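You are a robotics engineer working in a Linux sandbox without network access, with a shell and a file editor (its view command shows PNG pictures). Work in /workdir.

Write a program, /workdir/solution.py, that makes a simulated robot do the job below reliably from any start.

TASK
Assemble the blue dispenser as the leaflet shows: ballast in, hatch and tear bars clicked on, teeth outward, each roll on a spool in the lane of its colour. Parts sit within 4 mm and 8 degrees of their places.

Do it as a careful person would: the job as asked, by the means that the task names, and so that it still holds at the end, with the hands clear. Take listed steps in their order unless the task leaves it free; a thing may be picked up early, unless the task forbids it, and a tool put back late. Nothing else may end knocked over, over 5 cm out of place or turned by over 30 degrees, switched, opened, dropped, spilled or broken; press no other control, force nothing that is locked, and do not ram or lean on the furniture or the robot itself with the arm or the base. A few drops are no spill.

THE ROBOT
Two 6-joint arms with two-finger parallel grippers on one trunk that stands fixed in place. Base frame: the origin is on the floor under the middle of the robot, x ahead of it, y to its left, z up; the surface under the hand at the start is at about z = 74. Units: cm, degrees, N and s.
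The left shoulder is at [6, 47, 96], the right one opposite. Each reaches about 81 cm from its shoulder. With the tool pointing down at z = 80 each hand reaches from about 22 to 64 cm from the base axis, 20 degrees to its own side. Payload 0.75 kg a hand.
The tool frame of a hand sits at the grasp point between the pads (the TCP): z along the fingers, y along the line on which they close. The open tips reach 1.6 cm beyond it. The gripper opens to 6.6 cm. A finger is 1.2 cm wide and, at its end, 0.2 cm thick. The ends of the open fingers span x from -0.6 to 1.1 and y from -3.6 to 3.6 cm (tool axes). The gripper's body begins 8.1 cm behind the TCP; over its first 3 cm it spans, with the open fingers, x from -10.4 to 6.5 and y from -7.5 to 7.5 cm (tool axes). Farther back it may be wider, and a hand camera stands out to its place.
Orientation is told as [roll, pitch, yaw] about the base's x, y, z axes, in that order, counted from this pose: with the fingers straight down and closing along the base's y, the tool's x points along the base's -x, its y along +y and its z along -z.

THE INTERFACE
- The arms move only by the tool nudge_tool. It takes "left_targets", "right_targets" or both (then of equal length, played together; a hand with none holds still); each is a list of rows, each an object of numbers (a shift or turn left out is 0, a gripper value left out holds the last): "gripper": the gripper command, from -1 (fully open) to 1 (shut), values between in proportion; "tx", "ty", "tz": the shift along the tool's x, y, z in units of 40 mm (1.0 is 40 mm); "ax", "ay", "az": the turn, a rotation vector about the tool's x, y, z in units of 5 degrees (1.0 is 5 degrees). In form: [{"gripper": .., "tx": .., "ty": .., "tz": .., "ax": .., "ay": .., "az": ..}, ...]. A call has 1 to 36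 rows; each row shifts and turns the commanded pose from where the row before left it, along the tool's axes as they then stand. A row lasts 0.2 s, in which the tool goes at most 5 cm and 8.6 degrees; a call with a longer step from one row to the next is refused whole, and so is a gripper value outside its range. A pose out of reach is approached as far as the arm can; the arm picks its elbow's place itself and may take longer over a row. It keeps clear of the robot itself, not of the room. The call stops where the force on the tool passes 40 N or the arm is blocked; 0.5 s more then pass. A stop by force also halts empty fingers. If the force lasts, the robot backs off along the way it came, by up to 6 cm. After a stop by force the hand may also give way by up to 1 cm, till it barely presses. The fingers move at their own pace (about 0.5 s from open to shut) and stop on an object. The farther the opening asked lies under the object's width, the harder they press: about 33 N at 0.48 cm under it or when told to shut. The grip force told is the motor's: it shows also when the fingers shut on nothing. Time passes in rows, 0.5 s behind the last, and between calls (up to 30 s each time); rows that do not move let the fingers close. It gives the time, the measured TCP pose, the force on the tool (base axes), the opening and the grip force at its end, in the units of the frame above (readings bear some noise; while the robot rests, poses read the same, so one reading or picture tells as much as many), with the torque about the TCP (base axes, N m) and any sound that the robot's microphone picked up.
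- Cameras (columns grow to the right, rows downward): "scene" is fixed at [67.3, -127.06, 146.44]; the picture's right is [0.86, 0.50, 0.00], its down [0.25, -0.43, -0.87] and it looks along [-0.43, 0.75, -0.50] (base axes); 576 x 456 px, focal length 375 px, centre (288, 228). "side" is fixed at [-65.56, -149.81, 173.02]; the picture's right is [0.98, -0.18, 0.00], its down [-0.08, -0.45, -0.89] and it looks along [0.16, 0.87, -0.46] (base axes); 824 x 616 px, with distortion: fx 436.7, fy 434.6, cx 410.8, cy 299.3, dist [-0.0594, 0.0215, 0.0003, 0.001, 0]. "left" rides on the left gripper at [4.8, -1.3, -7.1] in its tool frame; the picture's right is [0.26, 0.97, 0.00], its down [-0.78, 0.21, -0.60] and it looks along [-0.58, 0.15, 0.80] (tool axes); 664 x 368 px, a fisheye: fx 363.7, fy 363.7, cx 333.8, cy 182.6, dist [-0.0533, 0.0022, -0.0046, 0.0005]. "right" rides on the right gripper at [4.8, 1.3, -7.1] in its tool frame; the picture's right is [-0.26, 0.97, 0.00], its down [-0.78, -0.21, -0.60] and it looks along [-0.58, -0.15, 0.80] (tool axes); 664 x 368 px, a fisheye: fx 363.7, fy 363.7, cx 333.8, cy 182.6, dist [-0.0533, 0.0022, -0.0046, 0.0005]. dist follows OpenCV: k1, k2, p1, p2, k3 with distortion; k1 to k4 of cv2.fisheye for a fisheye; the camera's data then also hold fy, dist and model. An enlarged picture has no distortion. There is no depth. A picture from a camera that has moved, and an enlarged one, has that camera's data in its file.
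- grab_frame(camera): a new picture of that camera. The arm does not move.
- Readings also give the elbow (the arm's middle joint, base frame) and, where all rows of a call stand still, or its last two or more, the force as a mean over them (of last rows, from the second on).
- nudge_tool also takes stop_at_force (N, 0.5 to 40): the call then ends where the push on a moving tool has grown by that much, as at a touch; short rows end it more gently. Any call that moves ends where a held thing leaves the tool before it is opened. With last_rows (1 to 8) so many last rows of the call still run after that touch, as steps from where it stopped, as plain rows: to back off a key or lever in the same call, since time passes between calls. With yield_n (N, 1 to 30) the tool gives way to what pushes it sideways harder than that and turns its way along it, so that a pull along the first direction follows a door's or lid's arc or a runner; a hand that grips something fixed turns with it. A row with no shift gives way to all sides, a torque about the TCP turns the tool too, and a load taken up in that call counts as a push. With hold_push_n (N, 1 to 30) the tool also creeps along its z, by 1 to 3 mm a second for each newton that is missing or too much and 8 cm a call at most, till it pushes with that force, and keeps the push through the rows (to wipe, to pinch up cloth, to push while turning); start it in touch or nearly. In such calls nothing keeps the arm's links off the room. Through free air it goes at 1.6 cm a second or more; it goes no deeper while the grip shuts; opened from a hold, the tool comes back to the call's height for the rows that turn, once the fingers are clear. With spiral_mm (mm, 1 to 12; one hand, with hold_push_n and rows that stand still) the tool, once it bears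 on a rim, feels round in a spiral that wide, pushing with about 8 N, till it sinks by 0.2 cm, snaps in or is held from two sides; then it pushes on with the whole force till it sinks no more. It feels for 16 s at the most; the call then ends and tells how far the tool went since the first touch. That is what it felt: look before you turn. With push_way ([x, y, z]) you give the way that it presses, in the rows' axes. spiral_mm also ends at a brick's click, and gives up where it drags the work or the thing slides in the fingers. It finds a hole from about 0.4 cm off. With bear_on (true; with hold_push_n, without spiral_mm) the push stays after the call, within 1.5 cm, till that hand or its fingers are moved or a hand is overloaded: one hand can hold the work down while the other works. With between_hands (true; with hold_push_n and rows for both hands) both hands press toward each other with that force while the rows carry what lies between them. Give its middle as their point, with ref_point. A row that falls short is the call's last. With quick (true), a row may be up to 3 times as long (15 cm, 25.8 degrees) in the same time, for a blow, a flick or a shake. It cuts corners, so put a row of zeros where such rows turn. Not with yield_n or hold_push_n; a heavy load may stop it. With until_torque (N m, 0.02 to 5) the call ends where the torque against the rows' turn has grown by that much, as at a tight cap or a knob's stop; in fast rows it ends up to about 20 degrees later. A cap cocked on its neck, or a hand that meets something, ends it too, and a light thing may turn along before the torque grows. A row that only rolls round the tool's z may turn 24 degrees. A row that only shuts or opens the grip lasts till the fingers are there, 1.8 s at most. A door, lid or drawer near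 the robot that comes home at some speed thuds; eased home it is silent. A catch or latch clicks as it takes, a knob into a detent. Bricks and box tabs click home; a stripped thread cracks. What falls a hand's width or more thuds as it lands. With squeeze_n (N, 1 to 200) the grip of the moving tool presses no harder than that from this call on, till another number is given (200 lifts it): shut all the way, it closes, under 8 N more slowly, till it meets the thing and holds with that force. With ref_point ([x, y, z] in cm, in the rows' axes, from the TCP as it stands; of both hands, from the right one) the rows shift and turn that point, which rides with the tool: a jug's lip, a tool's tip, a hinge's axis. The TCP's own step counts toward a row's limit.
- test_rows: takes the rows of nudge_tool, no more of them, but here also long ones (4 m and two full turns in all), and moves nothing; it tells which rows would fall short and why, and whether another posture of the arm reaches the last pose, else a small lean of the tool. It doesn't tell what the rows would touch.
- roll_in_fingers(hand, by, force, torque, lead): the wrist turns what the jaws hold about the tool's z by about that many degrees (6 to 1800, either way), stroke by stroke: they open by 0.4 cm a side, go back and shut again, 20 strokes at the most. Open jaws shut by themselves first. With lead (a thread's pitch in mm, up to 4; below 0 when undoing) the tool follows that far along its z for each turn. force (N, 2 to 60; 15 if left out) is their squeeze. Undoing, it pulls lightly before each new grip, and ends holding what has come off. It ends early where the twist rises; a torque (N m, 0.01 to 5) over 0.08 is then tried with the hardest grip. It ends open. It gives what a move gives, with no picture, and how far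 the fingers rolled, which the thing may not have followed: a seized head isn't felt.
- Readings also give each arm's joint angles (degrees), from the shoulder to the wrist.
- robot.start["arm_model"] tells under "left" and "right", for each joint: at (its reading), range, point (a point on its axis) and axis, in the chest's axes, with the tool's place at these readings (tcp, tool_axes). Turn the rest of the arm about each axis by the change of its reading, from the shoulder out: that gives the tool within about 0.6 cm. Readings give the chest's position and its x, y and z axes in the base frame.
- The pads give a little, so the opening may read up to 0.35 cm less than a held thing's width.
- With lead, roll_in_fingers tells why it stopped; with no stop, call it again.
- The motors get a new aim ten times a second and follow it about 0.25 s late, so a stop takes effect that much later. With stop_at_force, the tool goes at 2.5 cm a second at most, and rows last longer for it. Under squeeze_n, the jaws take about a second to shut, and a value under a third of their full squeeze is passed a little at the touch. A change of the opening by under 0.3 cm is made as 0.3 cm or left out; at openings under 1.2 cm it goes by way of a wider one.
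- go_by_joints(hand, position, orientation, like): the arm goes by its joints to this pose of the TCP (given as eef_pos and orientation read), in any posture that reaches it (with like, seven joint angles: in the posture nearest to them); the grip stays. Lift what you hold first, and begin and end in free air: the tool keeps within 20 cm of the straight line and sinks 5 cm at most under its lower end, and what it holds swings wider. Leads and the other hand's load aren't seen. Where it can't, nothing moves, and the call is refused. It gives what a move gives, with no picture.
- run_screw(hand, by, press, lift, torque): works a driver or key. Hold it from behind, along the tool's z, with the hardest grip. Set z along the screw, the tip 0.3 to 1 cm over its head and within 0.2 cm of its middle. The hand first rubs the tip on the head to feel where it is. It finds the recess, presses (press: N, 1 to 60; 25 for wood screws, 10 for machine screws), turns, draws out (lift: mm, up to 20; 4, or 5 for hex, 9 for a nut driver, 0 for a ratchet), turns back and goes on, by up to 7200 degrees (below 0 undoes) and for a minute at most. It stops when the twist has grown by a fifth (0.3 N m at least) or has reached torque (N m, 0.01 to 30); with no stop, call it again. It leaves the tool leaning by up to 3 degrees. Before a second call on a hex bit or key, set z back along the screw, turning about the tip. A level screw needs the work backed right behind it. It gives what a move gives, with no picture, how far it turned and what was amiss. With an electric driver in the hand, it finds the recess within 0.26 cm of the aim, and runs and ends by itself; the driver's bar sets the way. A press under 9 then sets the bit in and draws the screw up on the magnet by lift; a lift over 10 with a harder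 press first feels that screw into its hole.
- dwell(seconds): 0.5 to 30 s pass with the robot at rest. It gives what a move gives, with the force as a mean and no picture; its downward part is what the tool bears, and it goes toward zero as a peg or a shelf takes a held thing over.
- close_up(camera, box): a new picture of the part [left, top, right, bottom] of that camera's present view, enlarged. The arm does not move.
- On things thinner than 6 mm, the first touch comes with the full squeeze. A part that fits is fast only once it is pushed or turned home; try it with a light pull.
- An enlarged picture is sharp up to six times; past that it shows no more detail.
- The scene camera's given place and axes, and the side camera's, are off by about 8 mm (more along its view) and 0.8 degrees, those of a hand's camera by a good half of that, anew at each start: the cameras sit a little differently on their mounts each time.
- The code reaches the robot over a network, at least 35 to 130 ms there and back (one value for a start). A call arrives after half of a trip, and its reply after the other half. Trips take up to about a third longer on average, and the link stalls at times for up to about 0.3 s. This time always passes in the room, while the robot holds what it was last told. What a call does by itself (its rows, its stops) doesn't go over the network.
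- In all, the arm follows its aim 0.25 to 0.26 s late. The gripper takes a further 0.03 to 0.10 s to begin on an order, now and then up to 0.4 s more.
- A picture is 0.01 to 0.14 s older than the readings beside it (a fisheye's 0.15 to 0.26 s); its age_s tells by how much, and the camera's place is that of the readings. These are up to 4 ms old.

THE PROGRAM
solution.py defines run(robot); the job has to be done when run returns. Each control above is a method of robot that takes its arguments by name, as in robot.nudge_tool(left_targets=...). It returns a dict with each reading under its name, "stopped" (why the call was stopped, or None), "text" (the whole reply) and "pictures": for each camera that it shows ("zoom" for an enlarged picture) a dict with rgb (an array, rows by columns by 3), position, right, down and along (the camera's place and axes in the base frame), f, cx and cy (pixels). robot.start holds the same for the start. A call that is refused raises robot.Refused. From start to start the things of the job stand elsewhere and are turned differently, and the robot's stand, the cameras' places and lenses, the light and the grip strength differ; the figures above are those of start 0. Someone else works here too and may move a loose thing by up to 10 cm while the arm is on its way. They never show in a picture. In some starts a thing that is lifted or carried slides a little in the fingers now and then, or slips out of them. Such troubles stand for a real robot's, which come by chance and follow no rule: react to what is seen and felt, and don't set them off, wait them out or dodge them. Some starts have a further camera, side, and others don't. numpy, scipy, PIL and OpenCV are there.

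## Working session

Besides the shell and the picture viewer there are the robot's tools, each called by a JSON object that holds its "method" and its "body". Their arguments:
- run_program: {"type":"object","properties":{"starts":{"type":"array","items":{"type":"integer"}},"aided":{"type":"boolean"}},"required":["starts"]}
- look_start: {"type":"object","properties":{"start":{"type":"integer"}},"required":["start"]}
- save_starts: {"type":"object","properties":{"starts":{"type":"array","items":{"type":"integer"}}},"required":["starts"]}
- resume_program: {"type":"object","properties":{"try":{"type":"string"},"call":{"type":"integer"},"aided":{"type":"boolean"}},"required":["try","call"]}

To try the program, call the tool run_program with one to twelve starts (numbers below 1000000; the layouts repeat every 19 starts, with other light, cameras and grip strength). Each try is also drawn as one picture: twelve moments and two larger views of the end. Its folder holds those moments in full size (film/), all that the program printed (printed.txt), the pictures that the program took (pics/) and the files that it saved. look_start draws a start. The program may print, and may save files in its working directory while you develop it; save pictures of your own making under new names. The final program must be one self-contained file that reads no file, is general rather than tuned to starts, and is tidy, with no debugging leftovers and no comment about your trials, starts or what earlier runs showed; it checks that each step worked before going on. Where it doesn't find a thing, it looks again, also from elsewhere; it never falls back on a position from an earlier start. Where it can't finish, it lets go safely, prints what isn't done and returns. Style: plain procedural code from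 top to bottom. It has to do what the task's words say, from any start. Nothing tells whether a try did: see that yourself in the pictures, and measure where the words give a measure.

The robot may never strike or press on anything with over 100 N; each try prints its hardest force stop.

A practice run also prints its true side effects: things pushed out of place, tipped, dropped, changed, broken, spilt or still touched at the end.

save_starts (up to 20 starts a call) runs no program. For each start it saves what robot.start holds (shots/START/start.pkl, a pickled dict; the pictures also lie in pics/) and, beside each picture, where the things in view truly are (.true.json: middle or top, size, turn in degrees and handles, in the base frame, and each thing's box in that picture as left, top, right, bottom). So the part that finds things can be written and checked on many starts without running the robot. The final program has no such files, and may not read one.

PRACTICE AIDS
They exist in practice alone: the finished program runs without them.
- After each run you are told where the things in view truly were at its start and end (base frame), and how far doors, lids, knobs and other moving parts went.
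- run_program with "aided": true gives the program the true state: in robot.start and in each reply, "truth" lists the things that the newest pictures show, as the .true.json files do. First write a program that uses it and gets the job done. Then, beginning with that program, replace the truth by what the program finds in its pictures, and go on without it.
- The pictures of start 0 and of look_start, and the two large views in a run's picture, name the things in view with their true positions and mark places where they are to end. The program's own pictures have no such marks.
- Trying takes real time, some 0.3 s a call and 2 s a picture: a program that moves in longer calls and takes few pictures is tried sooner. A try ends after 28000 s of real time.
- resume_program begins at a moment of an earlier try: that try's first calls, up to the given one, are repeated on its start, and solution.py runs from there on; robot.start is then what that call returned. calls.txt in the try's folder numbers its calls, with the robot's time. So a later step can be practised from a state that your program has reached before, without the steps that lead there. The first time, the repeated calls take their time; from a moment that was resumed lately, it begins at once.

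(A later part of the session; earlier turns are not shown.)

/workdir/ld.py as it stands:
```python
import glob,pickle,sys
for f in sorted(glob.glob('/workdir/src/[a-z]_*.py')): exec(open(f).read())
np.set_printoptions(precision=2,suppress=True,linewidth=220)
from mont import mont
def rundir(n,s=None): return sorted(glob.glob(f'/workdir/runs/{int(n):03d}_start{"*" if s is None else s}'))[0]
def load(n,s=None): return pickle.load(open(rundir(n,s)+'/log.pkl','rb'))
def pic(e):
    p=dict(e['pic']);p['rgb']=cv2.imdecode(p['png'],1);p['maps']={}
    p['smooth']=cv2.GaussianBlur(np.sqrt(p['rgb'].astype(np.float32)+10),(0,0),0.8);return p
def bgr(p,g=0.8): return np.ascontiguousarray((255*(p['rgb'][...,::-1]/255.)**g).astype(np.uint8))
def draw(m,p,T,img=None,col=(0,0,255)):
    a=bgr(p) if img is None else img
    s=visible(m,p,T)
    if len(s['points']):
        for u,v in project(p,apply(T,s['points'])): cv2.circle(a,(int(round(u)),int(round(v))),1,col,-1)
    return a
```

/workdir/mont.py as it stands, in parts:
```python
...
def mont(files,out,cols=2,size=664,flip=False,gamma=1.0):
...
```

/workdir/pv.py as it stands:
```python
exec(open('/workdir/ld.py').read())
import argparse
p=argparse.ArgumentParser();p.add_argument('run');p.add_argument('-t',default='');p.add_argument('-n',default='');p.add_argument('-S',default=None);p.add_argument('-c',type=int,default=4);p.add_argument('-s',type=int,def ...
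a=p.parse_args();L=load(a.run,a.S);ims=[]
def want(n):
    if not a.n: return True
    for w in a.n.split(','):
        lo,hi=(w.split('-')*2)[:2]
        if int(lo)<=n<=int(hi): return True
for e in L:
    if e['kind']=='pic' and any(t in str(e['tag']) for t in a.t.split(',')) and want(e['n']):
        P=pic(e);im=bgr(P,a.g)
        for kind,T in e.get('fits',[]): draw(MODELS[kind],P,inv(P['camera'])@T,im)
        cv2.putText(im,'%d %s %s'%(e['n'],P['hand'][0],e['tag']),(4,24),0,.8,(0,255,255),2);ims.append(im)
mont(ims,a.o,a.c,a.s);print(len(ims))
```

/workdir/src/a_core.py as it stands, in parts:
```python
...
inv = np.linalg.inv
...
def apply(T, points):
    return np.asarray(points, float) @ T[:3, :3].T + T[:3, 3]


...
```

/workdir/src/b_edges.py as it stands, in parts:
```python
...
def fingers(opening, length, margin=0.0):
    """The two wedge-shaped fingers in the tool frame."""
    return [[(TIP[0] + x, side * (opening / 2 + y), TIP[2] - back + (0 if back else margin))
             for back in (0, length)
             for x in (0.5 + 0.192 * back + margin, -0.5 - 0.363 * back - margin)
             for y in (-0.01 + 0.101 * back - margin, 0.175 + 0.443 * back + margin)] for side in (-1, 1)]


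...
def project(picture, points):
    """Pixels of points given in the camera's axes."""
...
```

View /workdir/runs/020_start0/film.png

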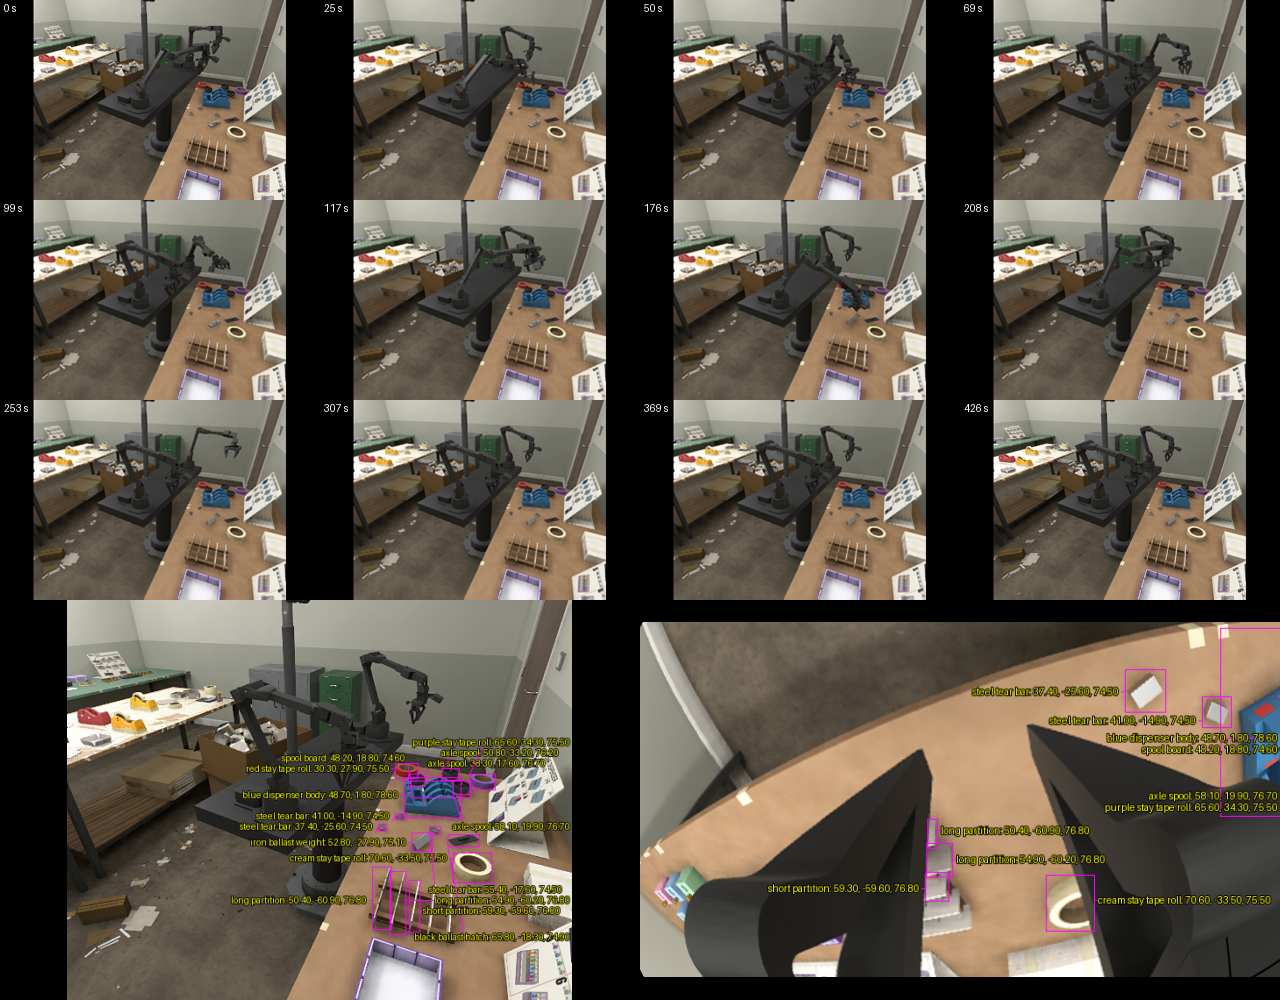

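```bash
cd /workdir && python3 - <<'EOF'
exec(open('ld.py').read())
L=load(20,0)
for e in L:
    if e['kind']=='pic' and 76<e['n']<112:
        t=[t for t in e['truth'] or [] if 'weight' in t['name']]
        if t: print(e['n'],t[0]);break
for e in L:
    if e['kind']=='nudge_tool' and e['n'] in (73,75): print(e['r']['text'][:700]); print(len(e['kw']['right_targets']), np.array([[r.get(k,0) for k in ('tx','ty','tz')] for r in e['kw']['right_targets']])[:6]*4)
L=load(20,3)
for e in L:
    if e['kind']=='nudge_tool' and e['n'] in (66,422): print(e['r']['text'][:900]); print({k:v for k,v in e['r'].items() if k not in('text','truth')}.keys()); print(e['arm'])
EOF
python3 pv.py 20 -S 3 -n 246,251,258,267,269,271,280,291,315,393,421,469,471,484,490 -c 5 -s 390
```

```text
81 {'name': 'iron ballast weight', 'centre': [52.8, -27.9, 75.1], 'size': [9.8, 2.8, 2.1], 'yaw': 73.0, 'tilt': 132, 'foot_top_z': [73.4, 76.9]}
clock: 173.9
left_eef_pos: [28.38, 43.25, 98.46]
left_orientation: [4.2, 0.7, -3.1]
left_contact_force: [10.5, -3.1, 3.1]
left_ft_torque: [0.12, 0.3, -0.02]
left_opening: 6.6
left_grasp_force: 0.1
left_joint angles: [13.0, -22.3, 0.0, 127.1, -4.1, 76.7, 10.9]
left_elbow: [0.28, 48.28, 125.98]
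right_eef_pos: [55.02, -28.97, 79.84]
right_orientation: [1.1, -22.0, 68.2]
right_contact_force: [-1.9, 0.6, -10.1]
right_ft_torque: [0.04, -0.33, -0.17]
right_opening: 1.16
right_grasp_force: 33.3
right_joint angles: [13.2, 38.6, 0.0, 86.7, 26.4, 45.6, -72.4]
right_elbow: [28.79, -41.71, 115.69]
right joints allow a turn about the tool's z of: [240.0, -100.0]
chest position: [0.01, -0.01, 96.01]
chest 
6 [[-1.38 -0.4  -2.59]
 [-0.28  0.   -0.74]
 [-0.72 -0.43 -1.01]
 [-0.3  -0.03 -0.75]
 [-0.3  -0.03 -0.76]
 [ 0.    0.    0.  ]]
clock: 175.8
left_eef_pos: [28.37, 43.26, 98.47]
left_orientation: [4.2, 0.7, -3.1]
left_contact_force: [1.0, 0.4, 0.6]
left_ft_torque: [0.0, 0.07, 0.01]
left_opening: 6.6
left_grasp_force: 0.0
left_joint angles: [13.0, -22.3, 0.0, 127.0, -4.1, 76.7, 10.9]
left_elbow: [0.28, 48.28, 125.98]
right_eef_pos: [55.29, -26.59, 84.28]
right_orientation: [0.8, -22.3, 71.4]
right_contact_force: [12.5, 4.4, 0.1]
right_ft_torque: [-0.04, 0.28, 0.13]
right_opening: 0.0
right_grasp_force: 25.6
right_joint angles: [15.6, 35.9, 0.0, 82.1, 23.9, 52.3, -69.1]
right_elbow: [27.61, -41.0, 116.79]
right joints allow a turn about the tool's z of: [240.0, -100.0]
chest position: [0.01, -0.01, 96.01]
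chest axes: [[
17 [[-0.77 -0.05 -1.85]
 [-0.69 -0.   -1.88]
 [-1.36  1.57  2.62]
 [-2.48  1.17  0.71]
 [-2.51  1.15  0.73]
 [-2.52  1.17  0.74]]
clock: 151.6
left_eef_pos: [28.23, 42.8, 98.67]
left_orientation: [1.8, 0.7, 3.9]
left_contact_force: [0.0, -0.2, 0.4]
left_ft_torque: [0.0, 0.02, -0.02]
left_opening: 6.61
left_grasp_force: 0.1
left_joint angles: [12.1, -22.6, 0.0, 126.8, -1.6, 77.0, 16.3]
left_elbow: [0.09, 48.3, 126.01]
right_eef_pos: [37.4, -14.42, 82.85]
right_orientation: [-3.3, -13.3, 77.4]
right_contact_force: [-5.2, -5.0, -1.5]
right_ft_torque: [0.23, -0.37, 0.07]
right_opening: 3.04
right_grasp_force: 1.3
right_joint angles: [44.1, 23.5, 0.0, 105.4, 7.3, 38.3, -38.2]
right_elbow: [18.49, -34.88, 121.11]
right joints allow a turn about the tool's z of: [210.0, -130.0]
chest position: [-0.0, 0.0, 96.0]
chest axes: [[1.0, 0.0, -0.0001], [0.0, 1.0, -0.0001], [0.0001, 0.0001, 1.0]]
stops so far: 1, the hardest at 40 N
stopped in row 18 (right hand): the force on the tool passed its limit at 40 N (the readings are fr
dict_keys(['stopped', 'clock', 'left_eef_pos', 'left_orientation', 'left_contact_force', 'left_ft_torque', 'left_opening', 'left_grasp_force', 'left_joint angles', 'left_elbow', 'right_eef_pos', 'right_orientation', 'right_contact_force', 'right_ft_torque', 'right_opening', 'right_grasp_force', 'right_joint angles', 'right_elbow', "right joints allow a turn about the tool's z of", 'chest position', 'chest axes', 'stops so far', 'stopped in row 18 (right hand)'])
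{'right': {'command': array([ 51.65,  26.11, 110.09,  11.26,  34.18, -41.56]), 'side': array([ 1.,  1.,  1.,  1., -1., -1.]), 'q': array([-2.17, 17.99, 73.97,  1.17, 84.69, -9.56])}, 'left': {'command': array([-11.91, -24.43, 127.48,   1.83,  76.39, -16.14]), 'side': array([ 1., -1.,  1.,  1., -1.,  1.]), 'q': array([-12.05, -22.64, 126.82,   1.58,  76.99, -16.31])}}
clock: 796.5
left_eef_pos: [51.32, 21.28, 86.37]
left_orientation: [1.5, -0.3, 42.2]
left_contact_force: [5.3, -5.3, 1.8]
left_ft_torque: [0.24, 0.19, 0.05]
left_opening: 0.0
left_grasp_force: 25.7
left_joint angles: [29.8, 40.1, 0.0, 67.0, -0.8, 74.3, 72.2]
left_elbow: [26.71, 35.1, 115.12]
right_eef_pos: [28.67, -41.96, 98.39]
right_orientation: [-1.5, -2.5, 1.2]
right_contact_force: [2.9, 0.5, 2.1]
right_ft_torque: [-0.09, 0.21, 0.01]
right_opening: 3.95
right_grasp_force: 0.1
right_joint angles: [14.3, -23.6, 0.0, 128.1, -2.1, 73.5, 13.6]
right_elbow: [-0.31, -48.6, 125.9]
left joints allow a turn about the tool's z of: [240.0, -100.0]
chest position: [0.01, 0.02, 95.97]
chest axes: [[1.0, 0.0, 0.0], [0.0, 1.0, 0.0], [0.0, 0.0, 1.0]]
stops so far: 1, the hardest at 40 N
stopped in row 5 (left hand): the held thing left the tool; the commanded pose is now the measured one
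dict_keys(['stopped', 'clock', 'left_eef_pos', 'left_orientation', 'left_contact_force', 'left_ft_torque', 'left_opening', 'left_grasp_force', 'left_joint angles', 'left_elbow', 'right_eef_pos', 'right_orientation', 'right_contact_force', 'right_ft_torque', 'right_opening', 'right_grasp_force', 'right_joint angles', 'right_elbow', "left joints allow a turn about the tool's z of", 'chest position', 'chest axes', 'stops so far', 'stopped in row 5 (left hand)'])
{'right': {'command': array([ 14.13, -25.38, 128.8 ,  -1.86,  73.55,  13.29]), 'side': array([-1., -1.,  1.,  1.,  1., -1.]), 'q': array([ 14.3 , -23.6 , 128.15,  -2.12,  73.36,  13.7 ])}, 'left': {'command': array([ -43.69,   39.57,   72.87,   -1.62,   66.35, -106.7 ]), 'side': array([-1.,  1.,  1., -1., -1.,  1.]), 'q': array([-24.32,  45.53,  67.14,   2.35,  70.67, -58.56])}}
14
```

View /workdir/v/a.png

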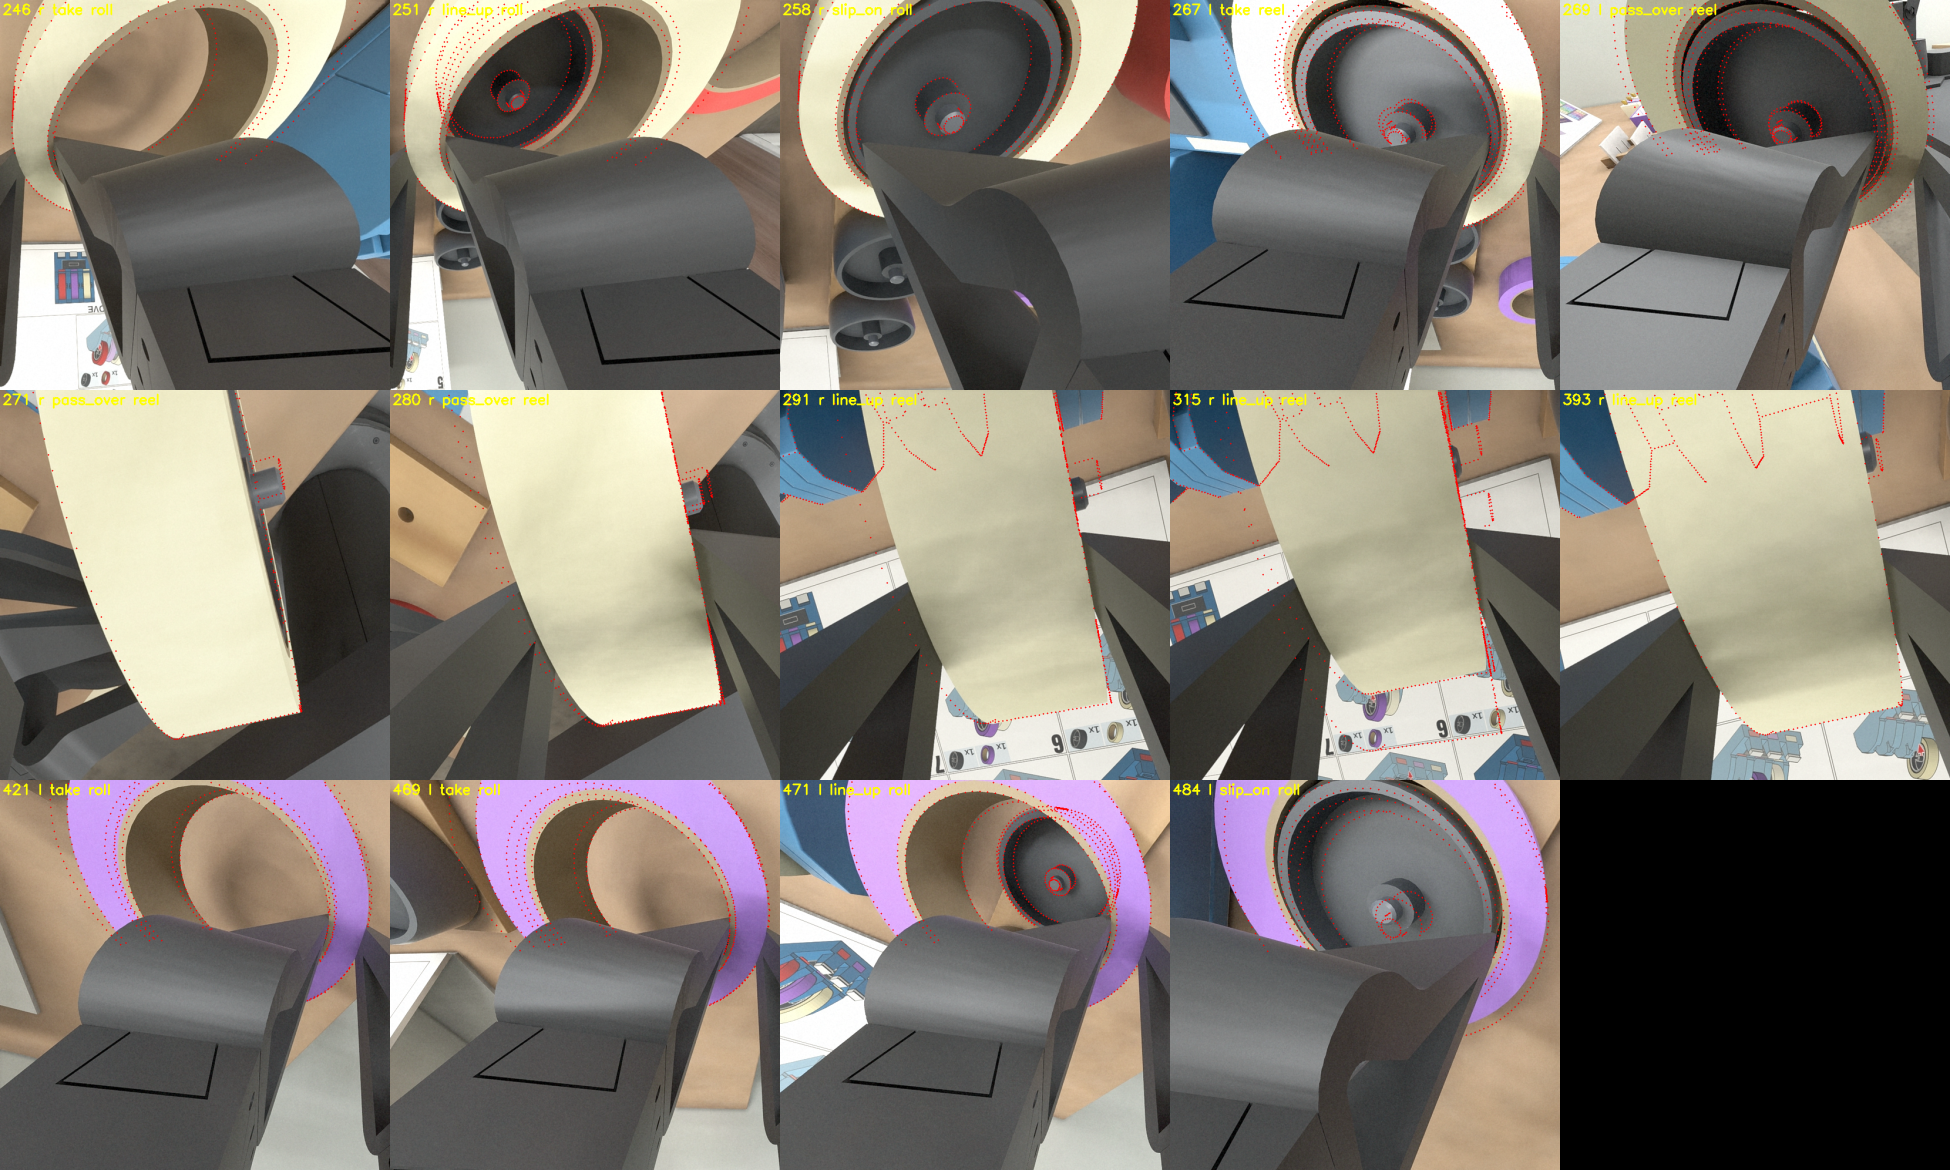

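```bash
cd /workdir && cat > t6.py <<'EOF'
exec(open('ld.py').read())
L=load(20,3);ims=[]
def knuckle(o,x=2.05,z=-5.0,r=1.05,y0=1.0,y1=3.05):
    return [[(x+r*np.cos(a),s*(o/2+y),z+r*np.sin(a)) for a in np.arange(12)*np.pi/6 for y in (y0,y1)] for s in (-1,1)]
import sys
args=[float(a) for a in sys.argv[1:]]
for n in (246,258,421,484,78,280):
    e=next(e for e in L if e['kind']=='pic' and e['n']==n);P=pic(e);im=bgr(P,.55);M=P['screens'][0][0]
    for sol,c in [(s,(0,255,0)) for s in fingers(e['opening'],8.)]+[(s,(0,0,255)) for s in knuckle(e['opening'],*args)]:
        p=apply(inv(M),sol)
        if (p[:,2]>.3).all(): cv2.polylines(im,[cv2.convexHull(project(P,p).astype(np.int32))],True,c,2)
    cv2.putText(im,'%.2f %s'%(e['opening'],P['rgb'].shape),(4,24),0,.8,(0,255,255),2);ims.append(im)
mont(ims,'v/a.png',3,480)
EOF
python3 t6.py
```

```text
(no output)
```

View /workdir/v/a.png

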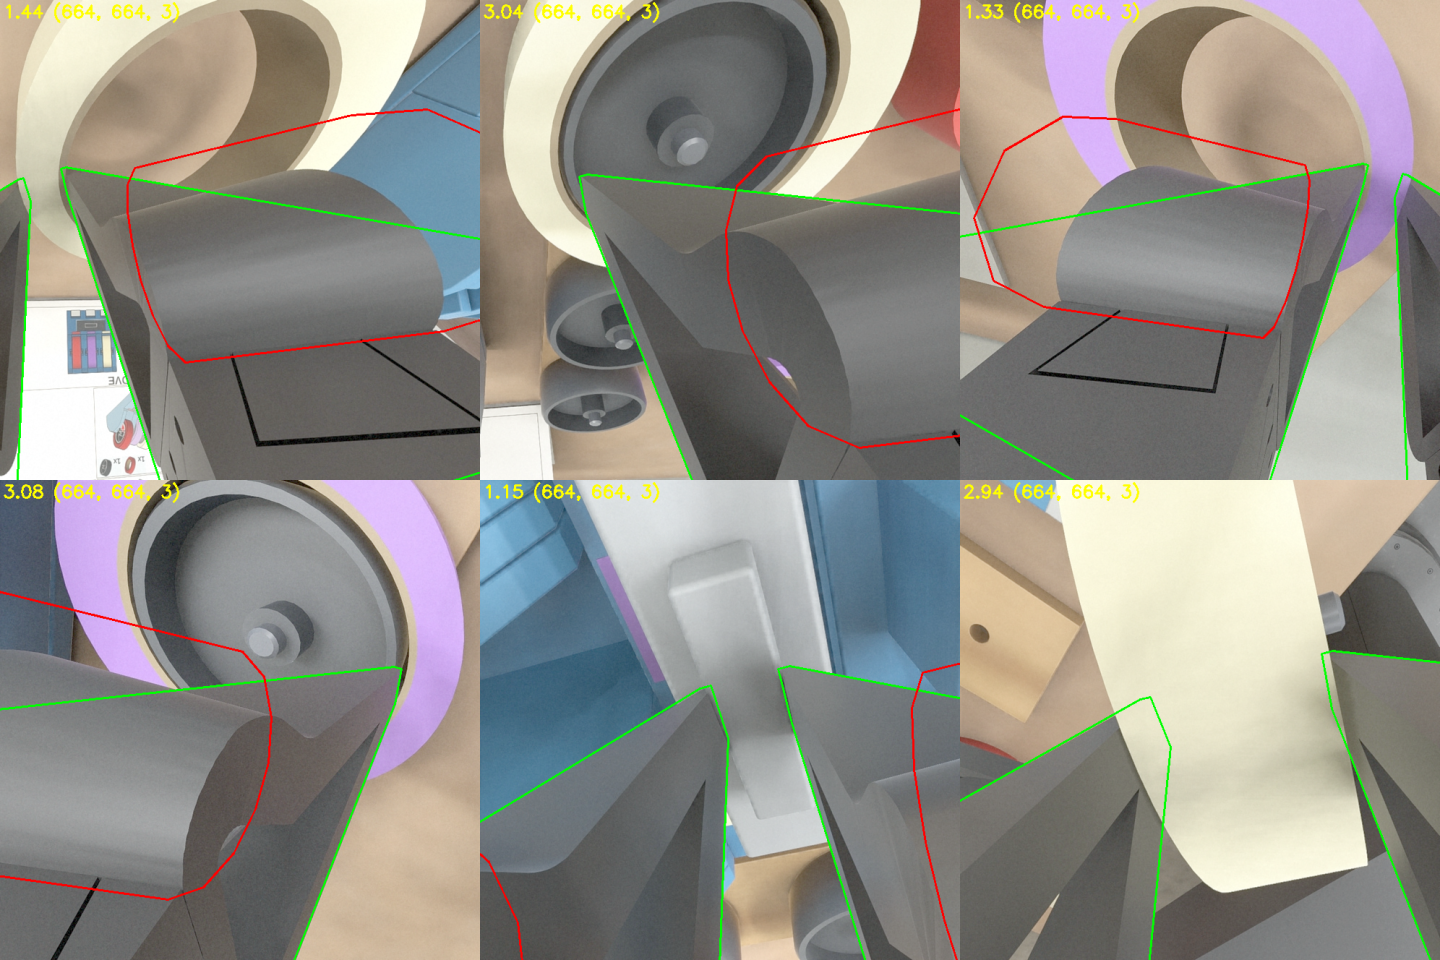

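```bash
cd /workdir && ls && wc -l src/*.py && cat build.sh && cat src/a_core.py
```

```text
build.sh
cp.py
dev.py
e1.txt
e2.txt
exp.py
lay.py
lay2.py
ld.py
mkcp.py
mont.py
o1.txt
o2.txt
off1.py
off2.py
old
pfit.py
pics
pv.py
runs
shots
solution.py
src
start0
t.py
t3.py
t5.py
t6.py
tc.py
th.py
tr.sh
ts.py
ts2.py
ts3.py
ts4.py
v
x3.py
x4.py
x6.py
xa.py
  275 src/a_core.py
  281 src/b_edges.py
  148 src/c_room.py
  142 src/d_calib.py
   71 src/e_look.py
  176 src/f_survey.py
  197 src/g_plan.py
  173 src/h_handle.py
  139 src/i_job.py
 1602 total
#!/bin/bash
# build.sh files... : sources + dev harness + experiment
cd /workdir; cat src/[a-z]_*.py "$@" > solution.py; python3 -c "import ast;ast.parse(open('solution.py').read())"
"""Assembles the three-lane tape dispenser with two arms and their hand cameras. Units: cm, degrees, N."""
import itertools

import cv2
import numpy as np
from scipy import ndimage
from scipy.optimize import least_squares
from scipy.spatial import ConvexHull, cKDTree
from scipy.spatial.transform import Rotation

TABLE = 74.0
HANDS = ("right", "left")
OTHER = {"right": "left", "left": "right"}
DOWN = np.diag([-1.0, 1.0, -1.0])   # tool axes with the fingers straight down
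OPEN = 6.6
TIP = np.array([0.33, 0.0, 1.5])    # middle between the fingertips, in the tool frame

STATE = {}                          # the robot, its last reply, the things found
ARM = {}                            # for each hand: calibration, joints, command, load


class Trouble(Exception):
    """A step that did not work."""


# ---------------------------------------------------------------- poses

inv = np.linalg.inv
norm = np.linalg.norm


def pose(place=(0, 0, 0), axes=np.eye(3)):
    T = np.zeros(np.broadcast_shapes(np.shape(place)[:-1], np.shape(axes)[:-2]) + (4, 4))
    T[..., :3, :3], T[..., :3, 3], T[..., 3, 3] = axes, place, 1
    return T


def turn(axis, degrees):
    c, s = np.cos(np.radians(degrees)), np.sin(np.radians(degrees))
    if axis == "x":
        return np.array([[1, 0, 0], [0, c, -s], [0, s, c]])
    if axis == "y":
        return np.array([[c, 0, s], [0, 1, 0], [-s, 0, c]])
    return np.array([[c, -s, 0], [s, c, 0], [0, 0, 1]])


def apply(T, points):
    return np.asarray(points, float) @ T[:3, :3].T + T[:3, 3]


def from_six(six):
    return pose(six[:3], Rotation.from_rotvec(np.radians(six[3:6])).as_matrix())


def to_six(T):
    return np.r_[T[:3, 3], Rotation.from_matrix(T[:3, :3]).as_rotvec(degrees=True)]


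def lifted(T, height):
    return pose((0, 0, height)) @ T


def turned(T, degrees):
    """The pose turned about the upright line through its own origin."""
    return pose(T[:3, 3], turn("z", degrees) @ T[:3, :3])


def heading(vector):
    return np.degrees(np.arctan2(vector[1], vector[0]))


def flat(x, y, yaw, z=TABLE):
    return pose((x, y, z), turn("z", yaw))


def slid(old, new):
    """The pose old, shifted and turned as far towards new as it can go without rising or tilting."""
    return pose(np.r_[new[:2, 3], old[2, 3]], turn("z", to_six(new @ inv(old))[5]) @ old[:3, :3])


def gap(A, B):
    """Distance and angle between two poses."""
    six = to_six(inv(A) @ B)
    return norm(six[:3]), norm(six[3:])


def straight(A, B, step=1.0):
    six = to_six(inv(A) @ B)
    count = max(1, int(np.ceil(max(norm(six[:3]) / step, norm(six[3:]) / (2 * step)))))
    return [A @ from_six(six * i / count) for i in range(1, count + 1)]


# ---------------------------------------------------------------- the arms' kinematics

SHOULDER = {"left": np.array([6.0, 47.0, 96.0]), "right": np.array([6.0, -47.0, 96.0])}
AXES = "zyyzyz"
LINKS = np.array([[0, 0, 0], [5.955, 0, 30], [0, 0, 30], [0, 0, 0], [0, 0, 19.97], [0, 0, 0]])
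LINK_MASS = np.array([0, 0.79, 0.32, 0.41, 0.115, 0.55])
LINK_MIDDLE = np.array([[0, 0, 0], [2, 0, 20], [0, 0, 10.5], [0, 0, -5], [0, 0, 4.7], [-1, 0, -8]])
JOINT_MIN = np.array([-100, -60, 24, -150, 12, -170])
JOINT_MAX = np.array([100, 70, 165, 150, 121, 170])


def forward(hand, q):
    """Tool pose, the joints' places and axes, and the gravity torque on each joint."""
    R, p = np.eye(3), SHOULDER[hand]
    axes, places, middles = [], [], []
    for axis, angle, link, middle in zip(AXES, q, LINKS, LINK_MIDDLE):
        axes.append(R[:, "xyz".index(axis)])
        places.append(p)
        R = R @ turn(axis, angle)
        middles.append(p + R @ middle)
        p = p + R @ link
    axes, places = np.array(axes), np.array(places)
    mass = np.cumsum(LINK_MASS[::-1])[::-1, None]
    lever = np.cumsum((np.array(middles) * LINK_MASS[:, None])[::-1], axis=0)[::-1] - places * mass
    return pose(p, R), places, axes, 0.0981 * (axes[:, 1] * lever[:, 0] - axes[:, 0] * lever[:, 1])


def backward(hand, T):
    """Joint angles for one tool pose or many; not numbers beyond the arm's length."""
    x, y, z = np.moveaxis(T[..., :3, 3] - LINKS[4, 2] * T[..., :3, 2] - SHOULDER[hand], -1, 0)
    out, upper, fore = np.hypot(x, y), norm(LINKS[1]), LINKS[2, 2]
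    cosine = (out ** 2 + z ** 2 - upper ** 2 - fore ** 2) / (2 * upper * fore)
    bend, crank = np.arccos(np.where(np.abs(cosine) < 1, cosine, np.nan)), np.arctan2(LINKS[1, 0], LINKS[1, 2])
    swing, pitch = np.arctan2(y, x), np.arctan2(out, z) - np.arctan2(fore * np.sin(bend), upper + fore * cosine) + bend
    ahead, left, up = np.moveaxis(T[..., :3, :3], (-2, -1), (0, 1))
    radial, across = np.cos(swing) * ahead + np.sin(swing) * left, np.cos(swing) * left - np.sin(swing) * ahead
    under, along = np.cos(pitch) * radial - np.sin(pitch) * up, np.sin(pitch) * radial + np.cos(pitch) * up
    wrist = np.arctan2(across[2], under[2]), np.arccos(np.clip(along[2], -1, 1)), np.arctan2(along[1], -along[0])
    return np.degrees(np.stack([swing, pitch - bend - crank, bend + crank, *wrist], axis=-1))


def true_pose(hand, q, calibration=None):
    """Where the fingers are at these joint readings."""
    offset, flex, flange = ARM[hand]["calibration"] if calibration is None else calibration
    return forward(hand, q + offset + flex * forward(hand, q)[3])[0] @ from_six(flange)


def joints_for(hand, T):
    """The joint readings that bring the fingers to T."""
    offset, flex, flange = ARM[hand]["calibration"]
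    q = backward(hand, T @ inv(from_six(flange))) - offset
    q = q - flex * forward(hand, q)[3]
    if not np.all((q > JOINT_MIN) & (q < JOINT_MAX)):
        raise Trouble("a pose is out of the %s arm's reach" % hand)
    return q


def strain(hand, T):
    """How awkward each of these tool poses is for the arm; infinite out of reach."""
    q = backward(hand, T) - ARM[hand]["calibration"][0]
    beyond = np.maximum((-80, -40, 55, 0, 36, -110) - q, q - (80, 50, 140, 0, 106, 110)).clip(0)
    cost = np.sum((beyond / (10, 10, 14, 90, 11, 40)) ** 2, axis=-1)
    return np.where(np.all((q > JOINT_MIN + 4) & (q < JOINT_MAX - 4), axis=-1), cost, np.inf)


def tool(hand):
    return true_pose(hand, ARM[hand]["q"])


def read_pose(reply, hand):
    axes = Rotation.from_euler("xyz", reply[hand + "_orientation"], degrees=True).as_matrix() @ DOWN
    return pose(reply[hand + "_eef_pos"], axes)


def take_readings(reply):
    STATE["snaps"] += "snap" in reply.get("text", "").partition("heard:")[2]
    for hand in HANDS:
        q = backward(hand, read_pose(reply, hand))
        if not np.isnan(q).any():
            ARM[hand]["q"] = q
        ARM[hand]["opening"] = reply[hand + "_opening"]


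def forget(thing):
    STATE["things"] = [other for other in STATE["things"] if other is not thing]


def nudge(hand, rows, **options):
    """One call of nudge_tool, after which the hands must still hold what they held; tells why it stopped."""
    reply = STATE["robot"].nudge_tool(**{hand + "_targets": rows}, **options)
    take_readings(reply)
    if reply["stopped"] or "hold_push_n" in options:
        ARM[hand]["command"], ARM[hand]["side"] = ARM[hand]["q"] + SAG, np.zeros(6)
    for arm in ARM.values():
        thing = arm["holds"]
        if thing and arm["opening"] < thing["width"] - 0.5:
            arm["holds"] = None
            forget(thing)
            raise Trouble("the %s slipped out of the fingers" % thing["kind"])
    return reply["stopped"]


# ---------------------------------------------------------------- motion against the joints' friction

SLACK = np.array([0.33, 2.4, 0.75, 0.5, 0.8, 0.5])        # dead band of each joint
SAG = np.array([0.0, -0.6, 0.28, 0.0, -0.2, -0.05])       # middle of that band
STICK = np.array([0.06, 0.04, 0.1, 0.2, 0.12, 0.3])       # steps too small to be worth a joint's jump
BACK = np.array([0.8, 3.2, 1.4, 1.2, 1.6, 1.2])           # enough to get each joint moving the other way


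def send(hand, commands, opening=None, **options):
    """Plays commanded joint angles as rows of nudge_tool; returns why it stopped, or None."""
    arm = ARM[hand]
    rows, T = [], forward(hand, arm["command"])[0]
    for command in commands:
        for target in straight(T, forward(hand, command)[0], 4.2):
            six = to_six(inv(T) @ target) / [4, 4, 4, 5, 5, 5]
            rows.append(dict(zip(("tx", "ty", "tz", "ax", "ay", "az"), six.tolist())))
            T = target
    if opening is not None:
        rows[0]["gripper"] = float(np.clip(1 - opening / 3.3, -1, 1))
    arm["command"] = commands[-1]
    for first in range(0, len(rows), 35):
        stopped = nudge(hand, rows[first:first + 35] + [{}], **options)
        if stopped:
            return stopped
    return None


def follow(hand, path, opening=None, **options):
    """Moves through joint readings, crossing each joint's dead band where it turns back."""
    arm = ARM[hand]
    reached, lag, side = arm["q"].copy(), arm["command"] - arm["q"], arm["side"].copy()
    commands = []
    for q in path:
        moves = np.abs(q - reached) > STICK
        new_side = np.where(moves, np.sign(q - reached), side)
        lag = lag + (new_side - side) * SLACK / 2
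        reached, side = np.where(moves, q, reached), new_side
        commands.append(reached + lag)
    arm["side"] = side
    return send(hand, commands, opening, **options)


def settle(hand, T, within=0.06, tries=10, point=TIP, way=(0, 0, -1)):
    """Backs off and comes in again along way until a point of the tool is that near; returns its miss."""
    arm = ARM[hand]
    goal, behind = joints_for(hand, T), joints_for(hand, pose(-0.5 * np.array(way)) @ T)
    side = np.where((np.abs(goal - behind) > 0.05) | (arm["side"] == 0), np.copysign(1, goal - behind), arm["side"])
    for attempt in range(tries + 1):
        miss = apply(T, point) - apply(tool(hand), point)
        across = norm(miss - way * np.array(miss @ way))
        left = max(across, abs(miss @ way) / 2.5, gap(tool(hand), T)[1] / 12)
        if left < within * (1 + attempt / tries) or attempt == tries:
            return left
        aim = arm["command"] + (side - arm["side"]) * SLACK / 2 + (goal - arm["q"]) * (1 if attempt < 2 else 0.55)
        arm["side"] = side
        if send(hand, [aim - side * BACK * share for share in (1, 1, 0.5, 0.25, 0)]):
            return left


def slide(hand, T, opening=None, step=1.0, **options):
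    """Moves the fingers along a straight line."""
    return follow(hand, [joints_for(hand, P) for P in straight(tool(hand), T, step)], opening, **options)


def joint_line(hand, a, b, step=3.0):
    distance, angle = gap(forward(hand, a)[0], forward(hand, b)[0])
    count = 1 + int(max(distance / step, angle / (2 * step), np.abs(b - a).max() / (2 * step)))
    return [a + (b - a) * i / count for i in range(1, count + 1)]


def grip(hand, opening, **options):
    send(hand, [ARM[hand]["command"]] * 4, opening, **options)
    return ARM[hand]["opening"]



def press(hand, force, rows):
    """Lets the hand sink straight down until it bears with that force."""
    here, below = (forward(hand, joints_for(hand, lifted(tool(hand), height)))[0] for height in (0, -0.3))
    way = (inv(here) @ below)[:3, 3]
    nudge(hand, [{}] * rows, hold_push_n=force, push_way=(way / norm(way)).tolist())
```

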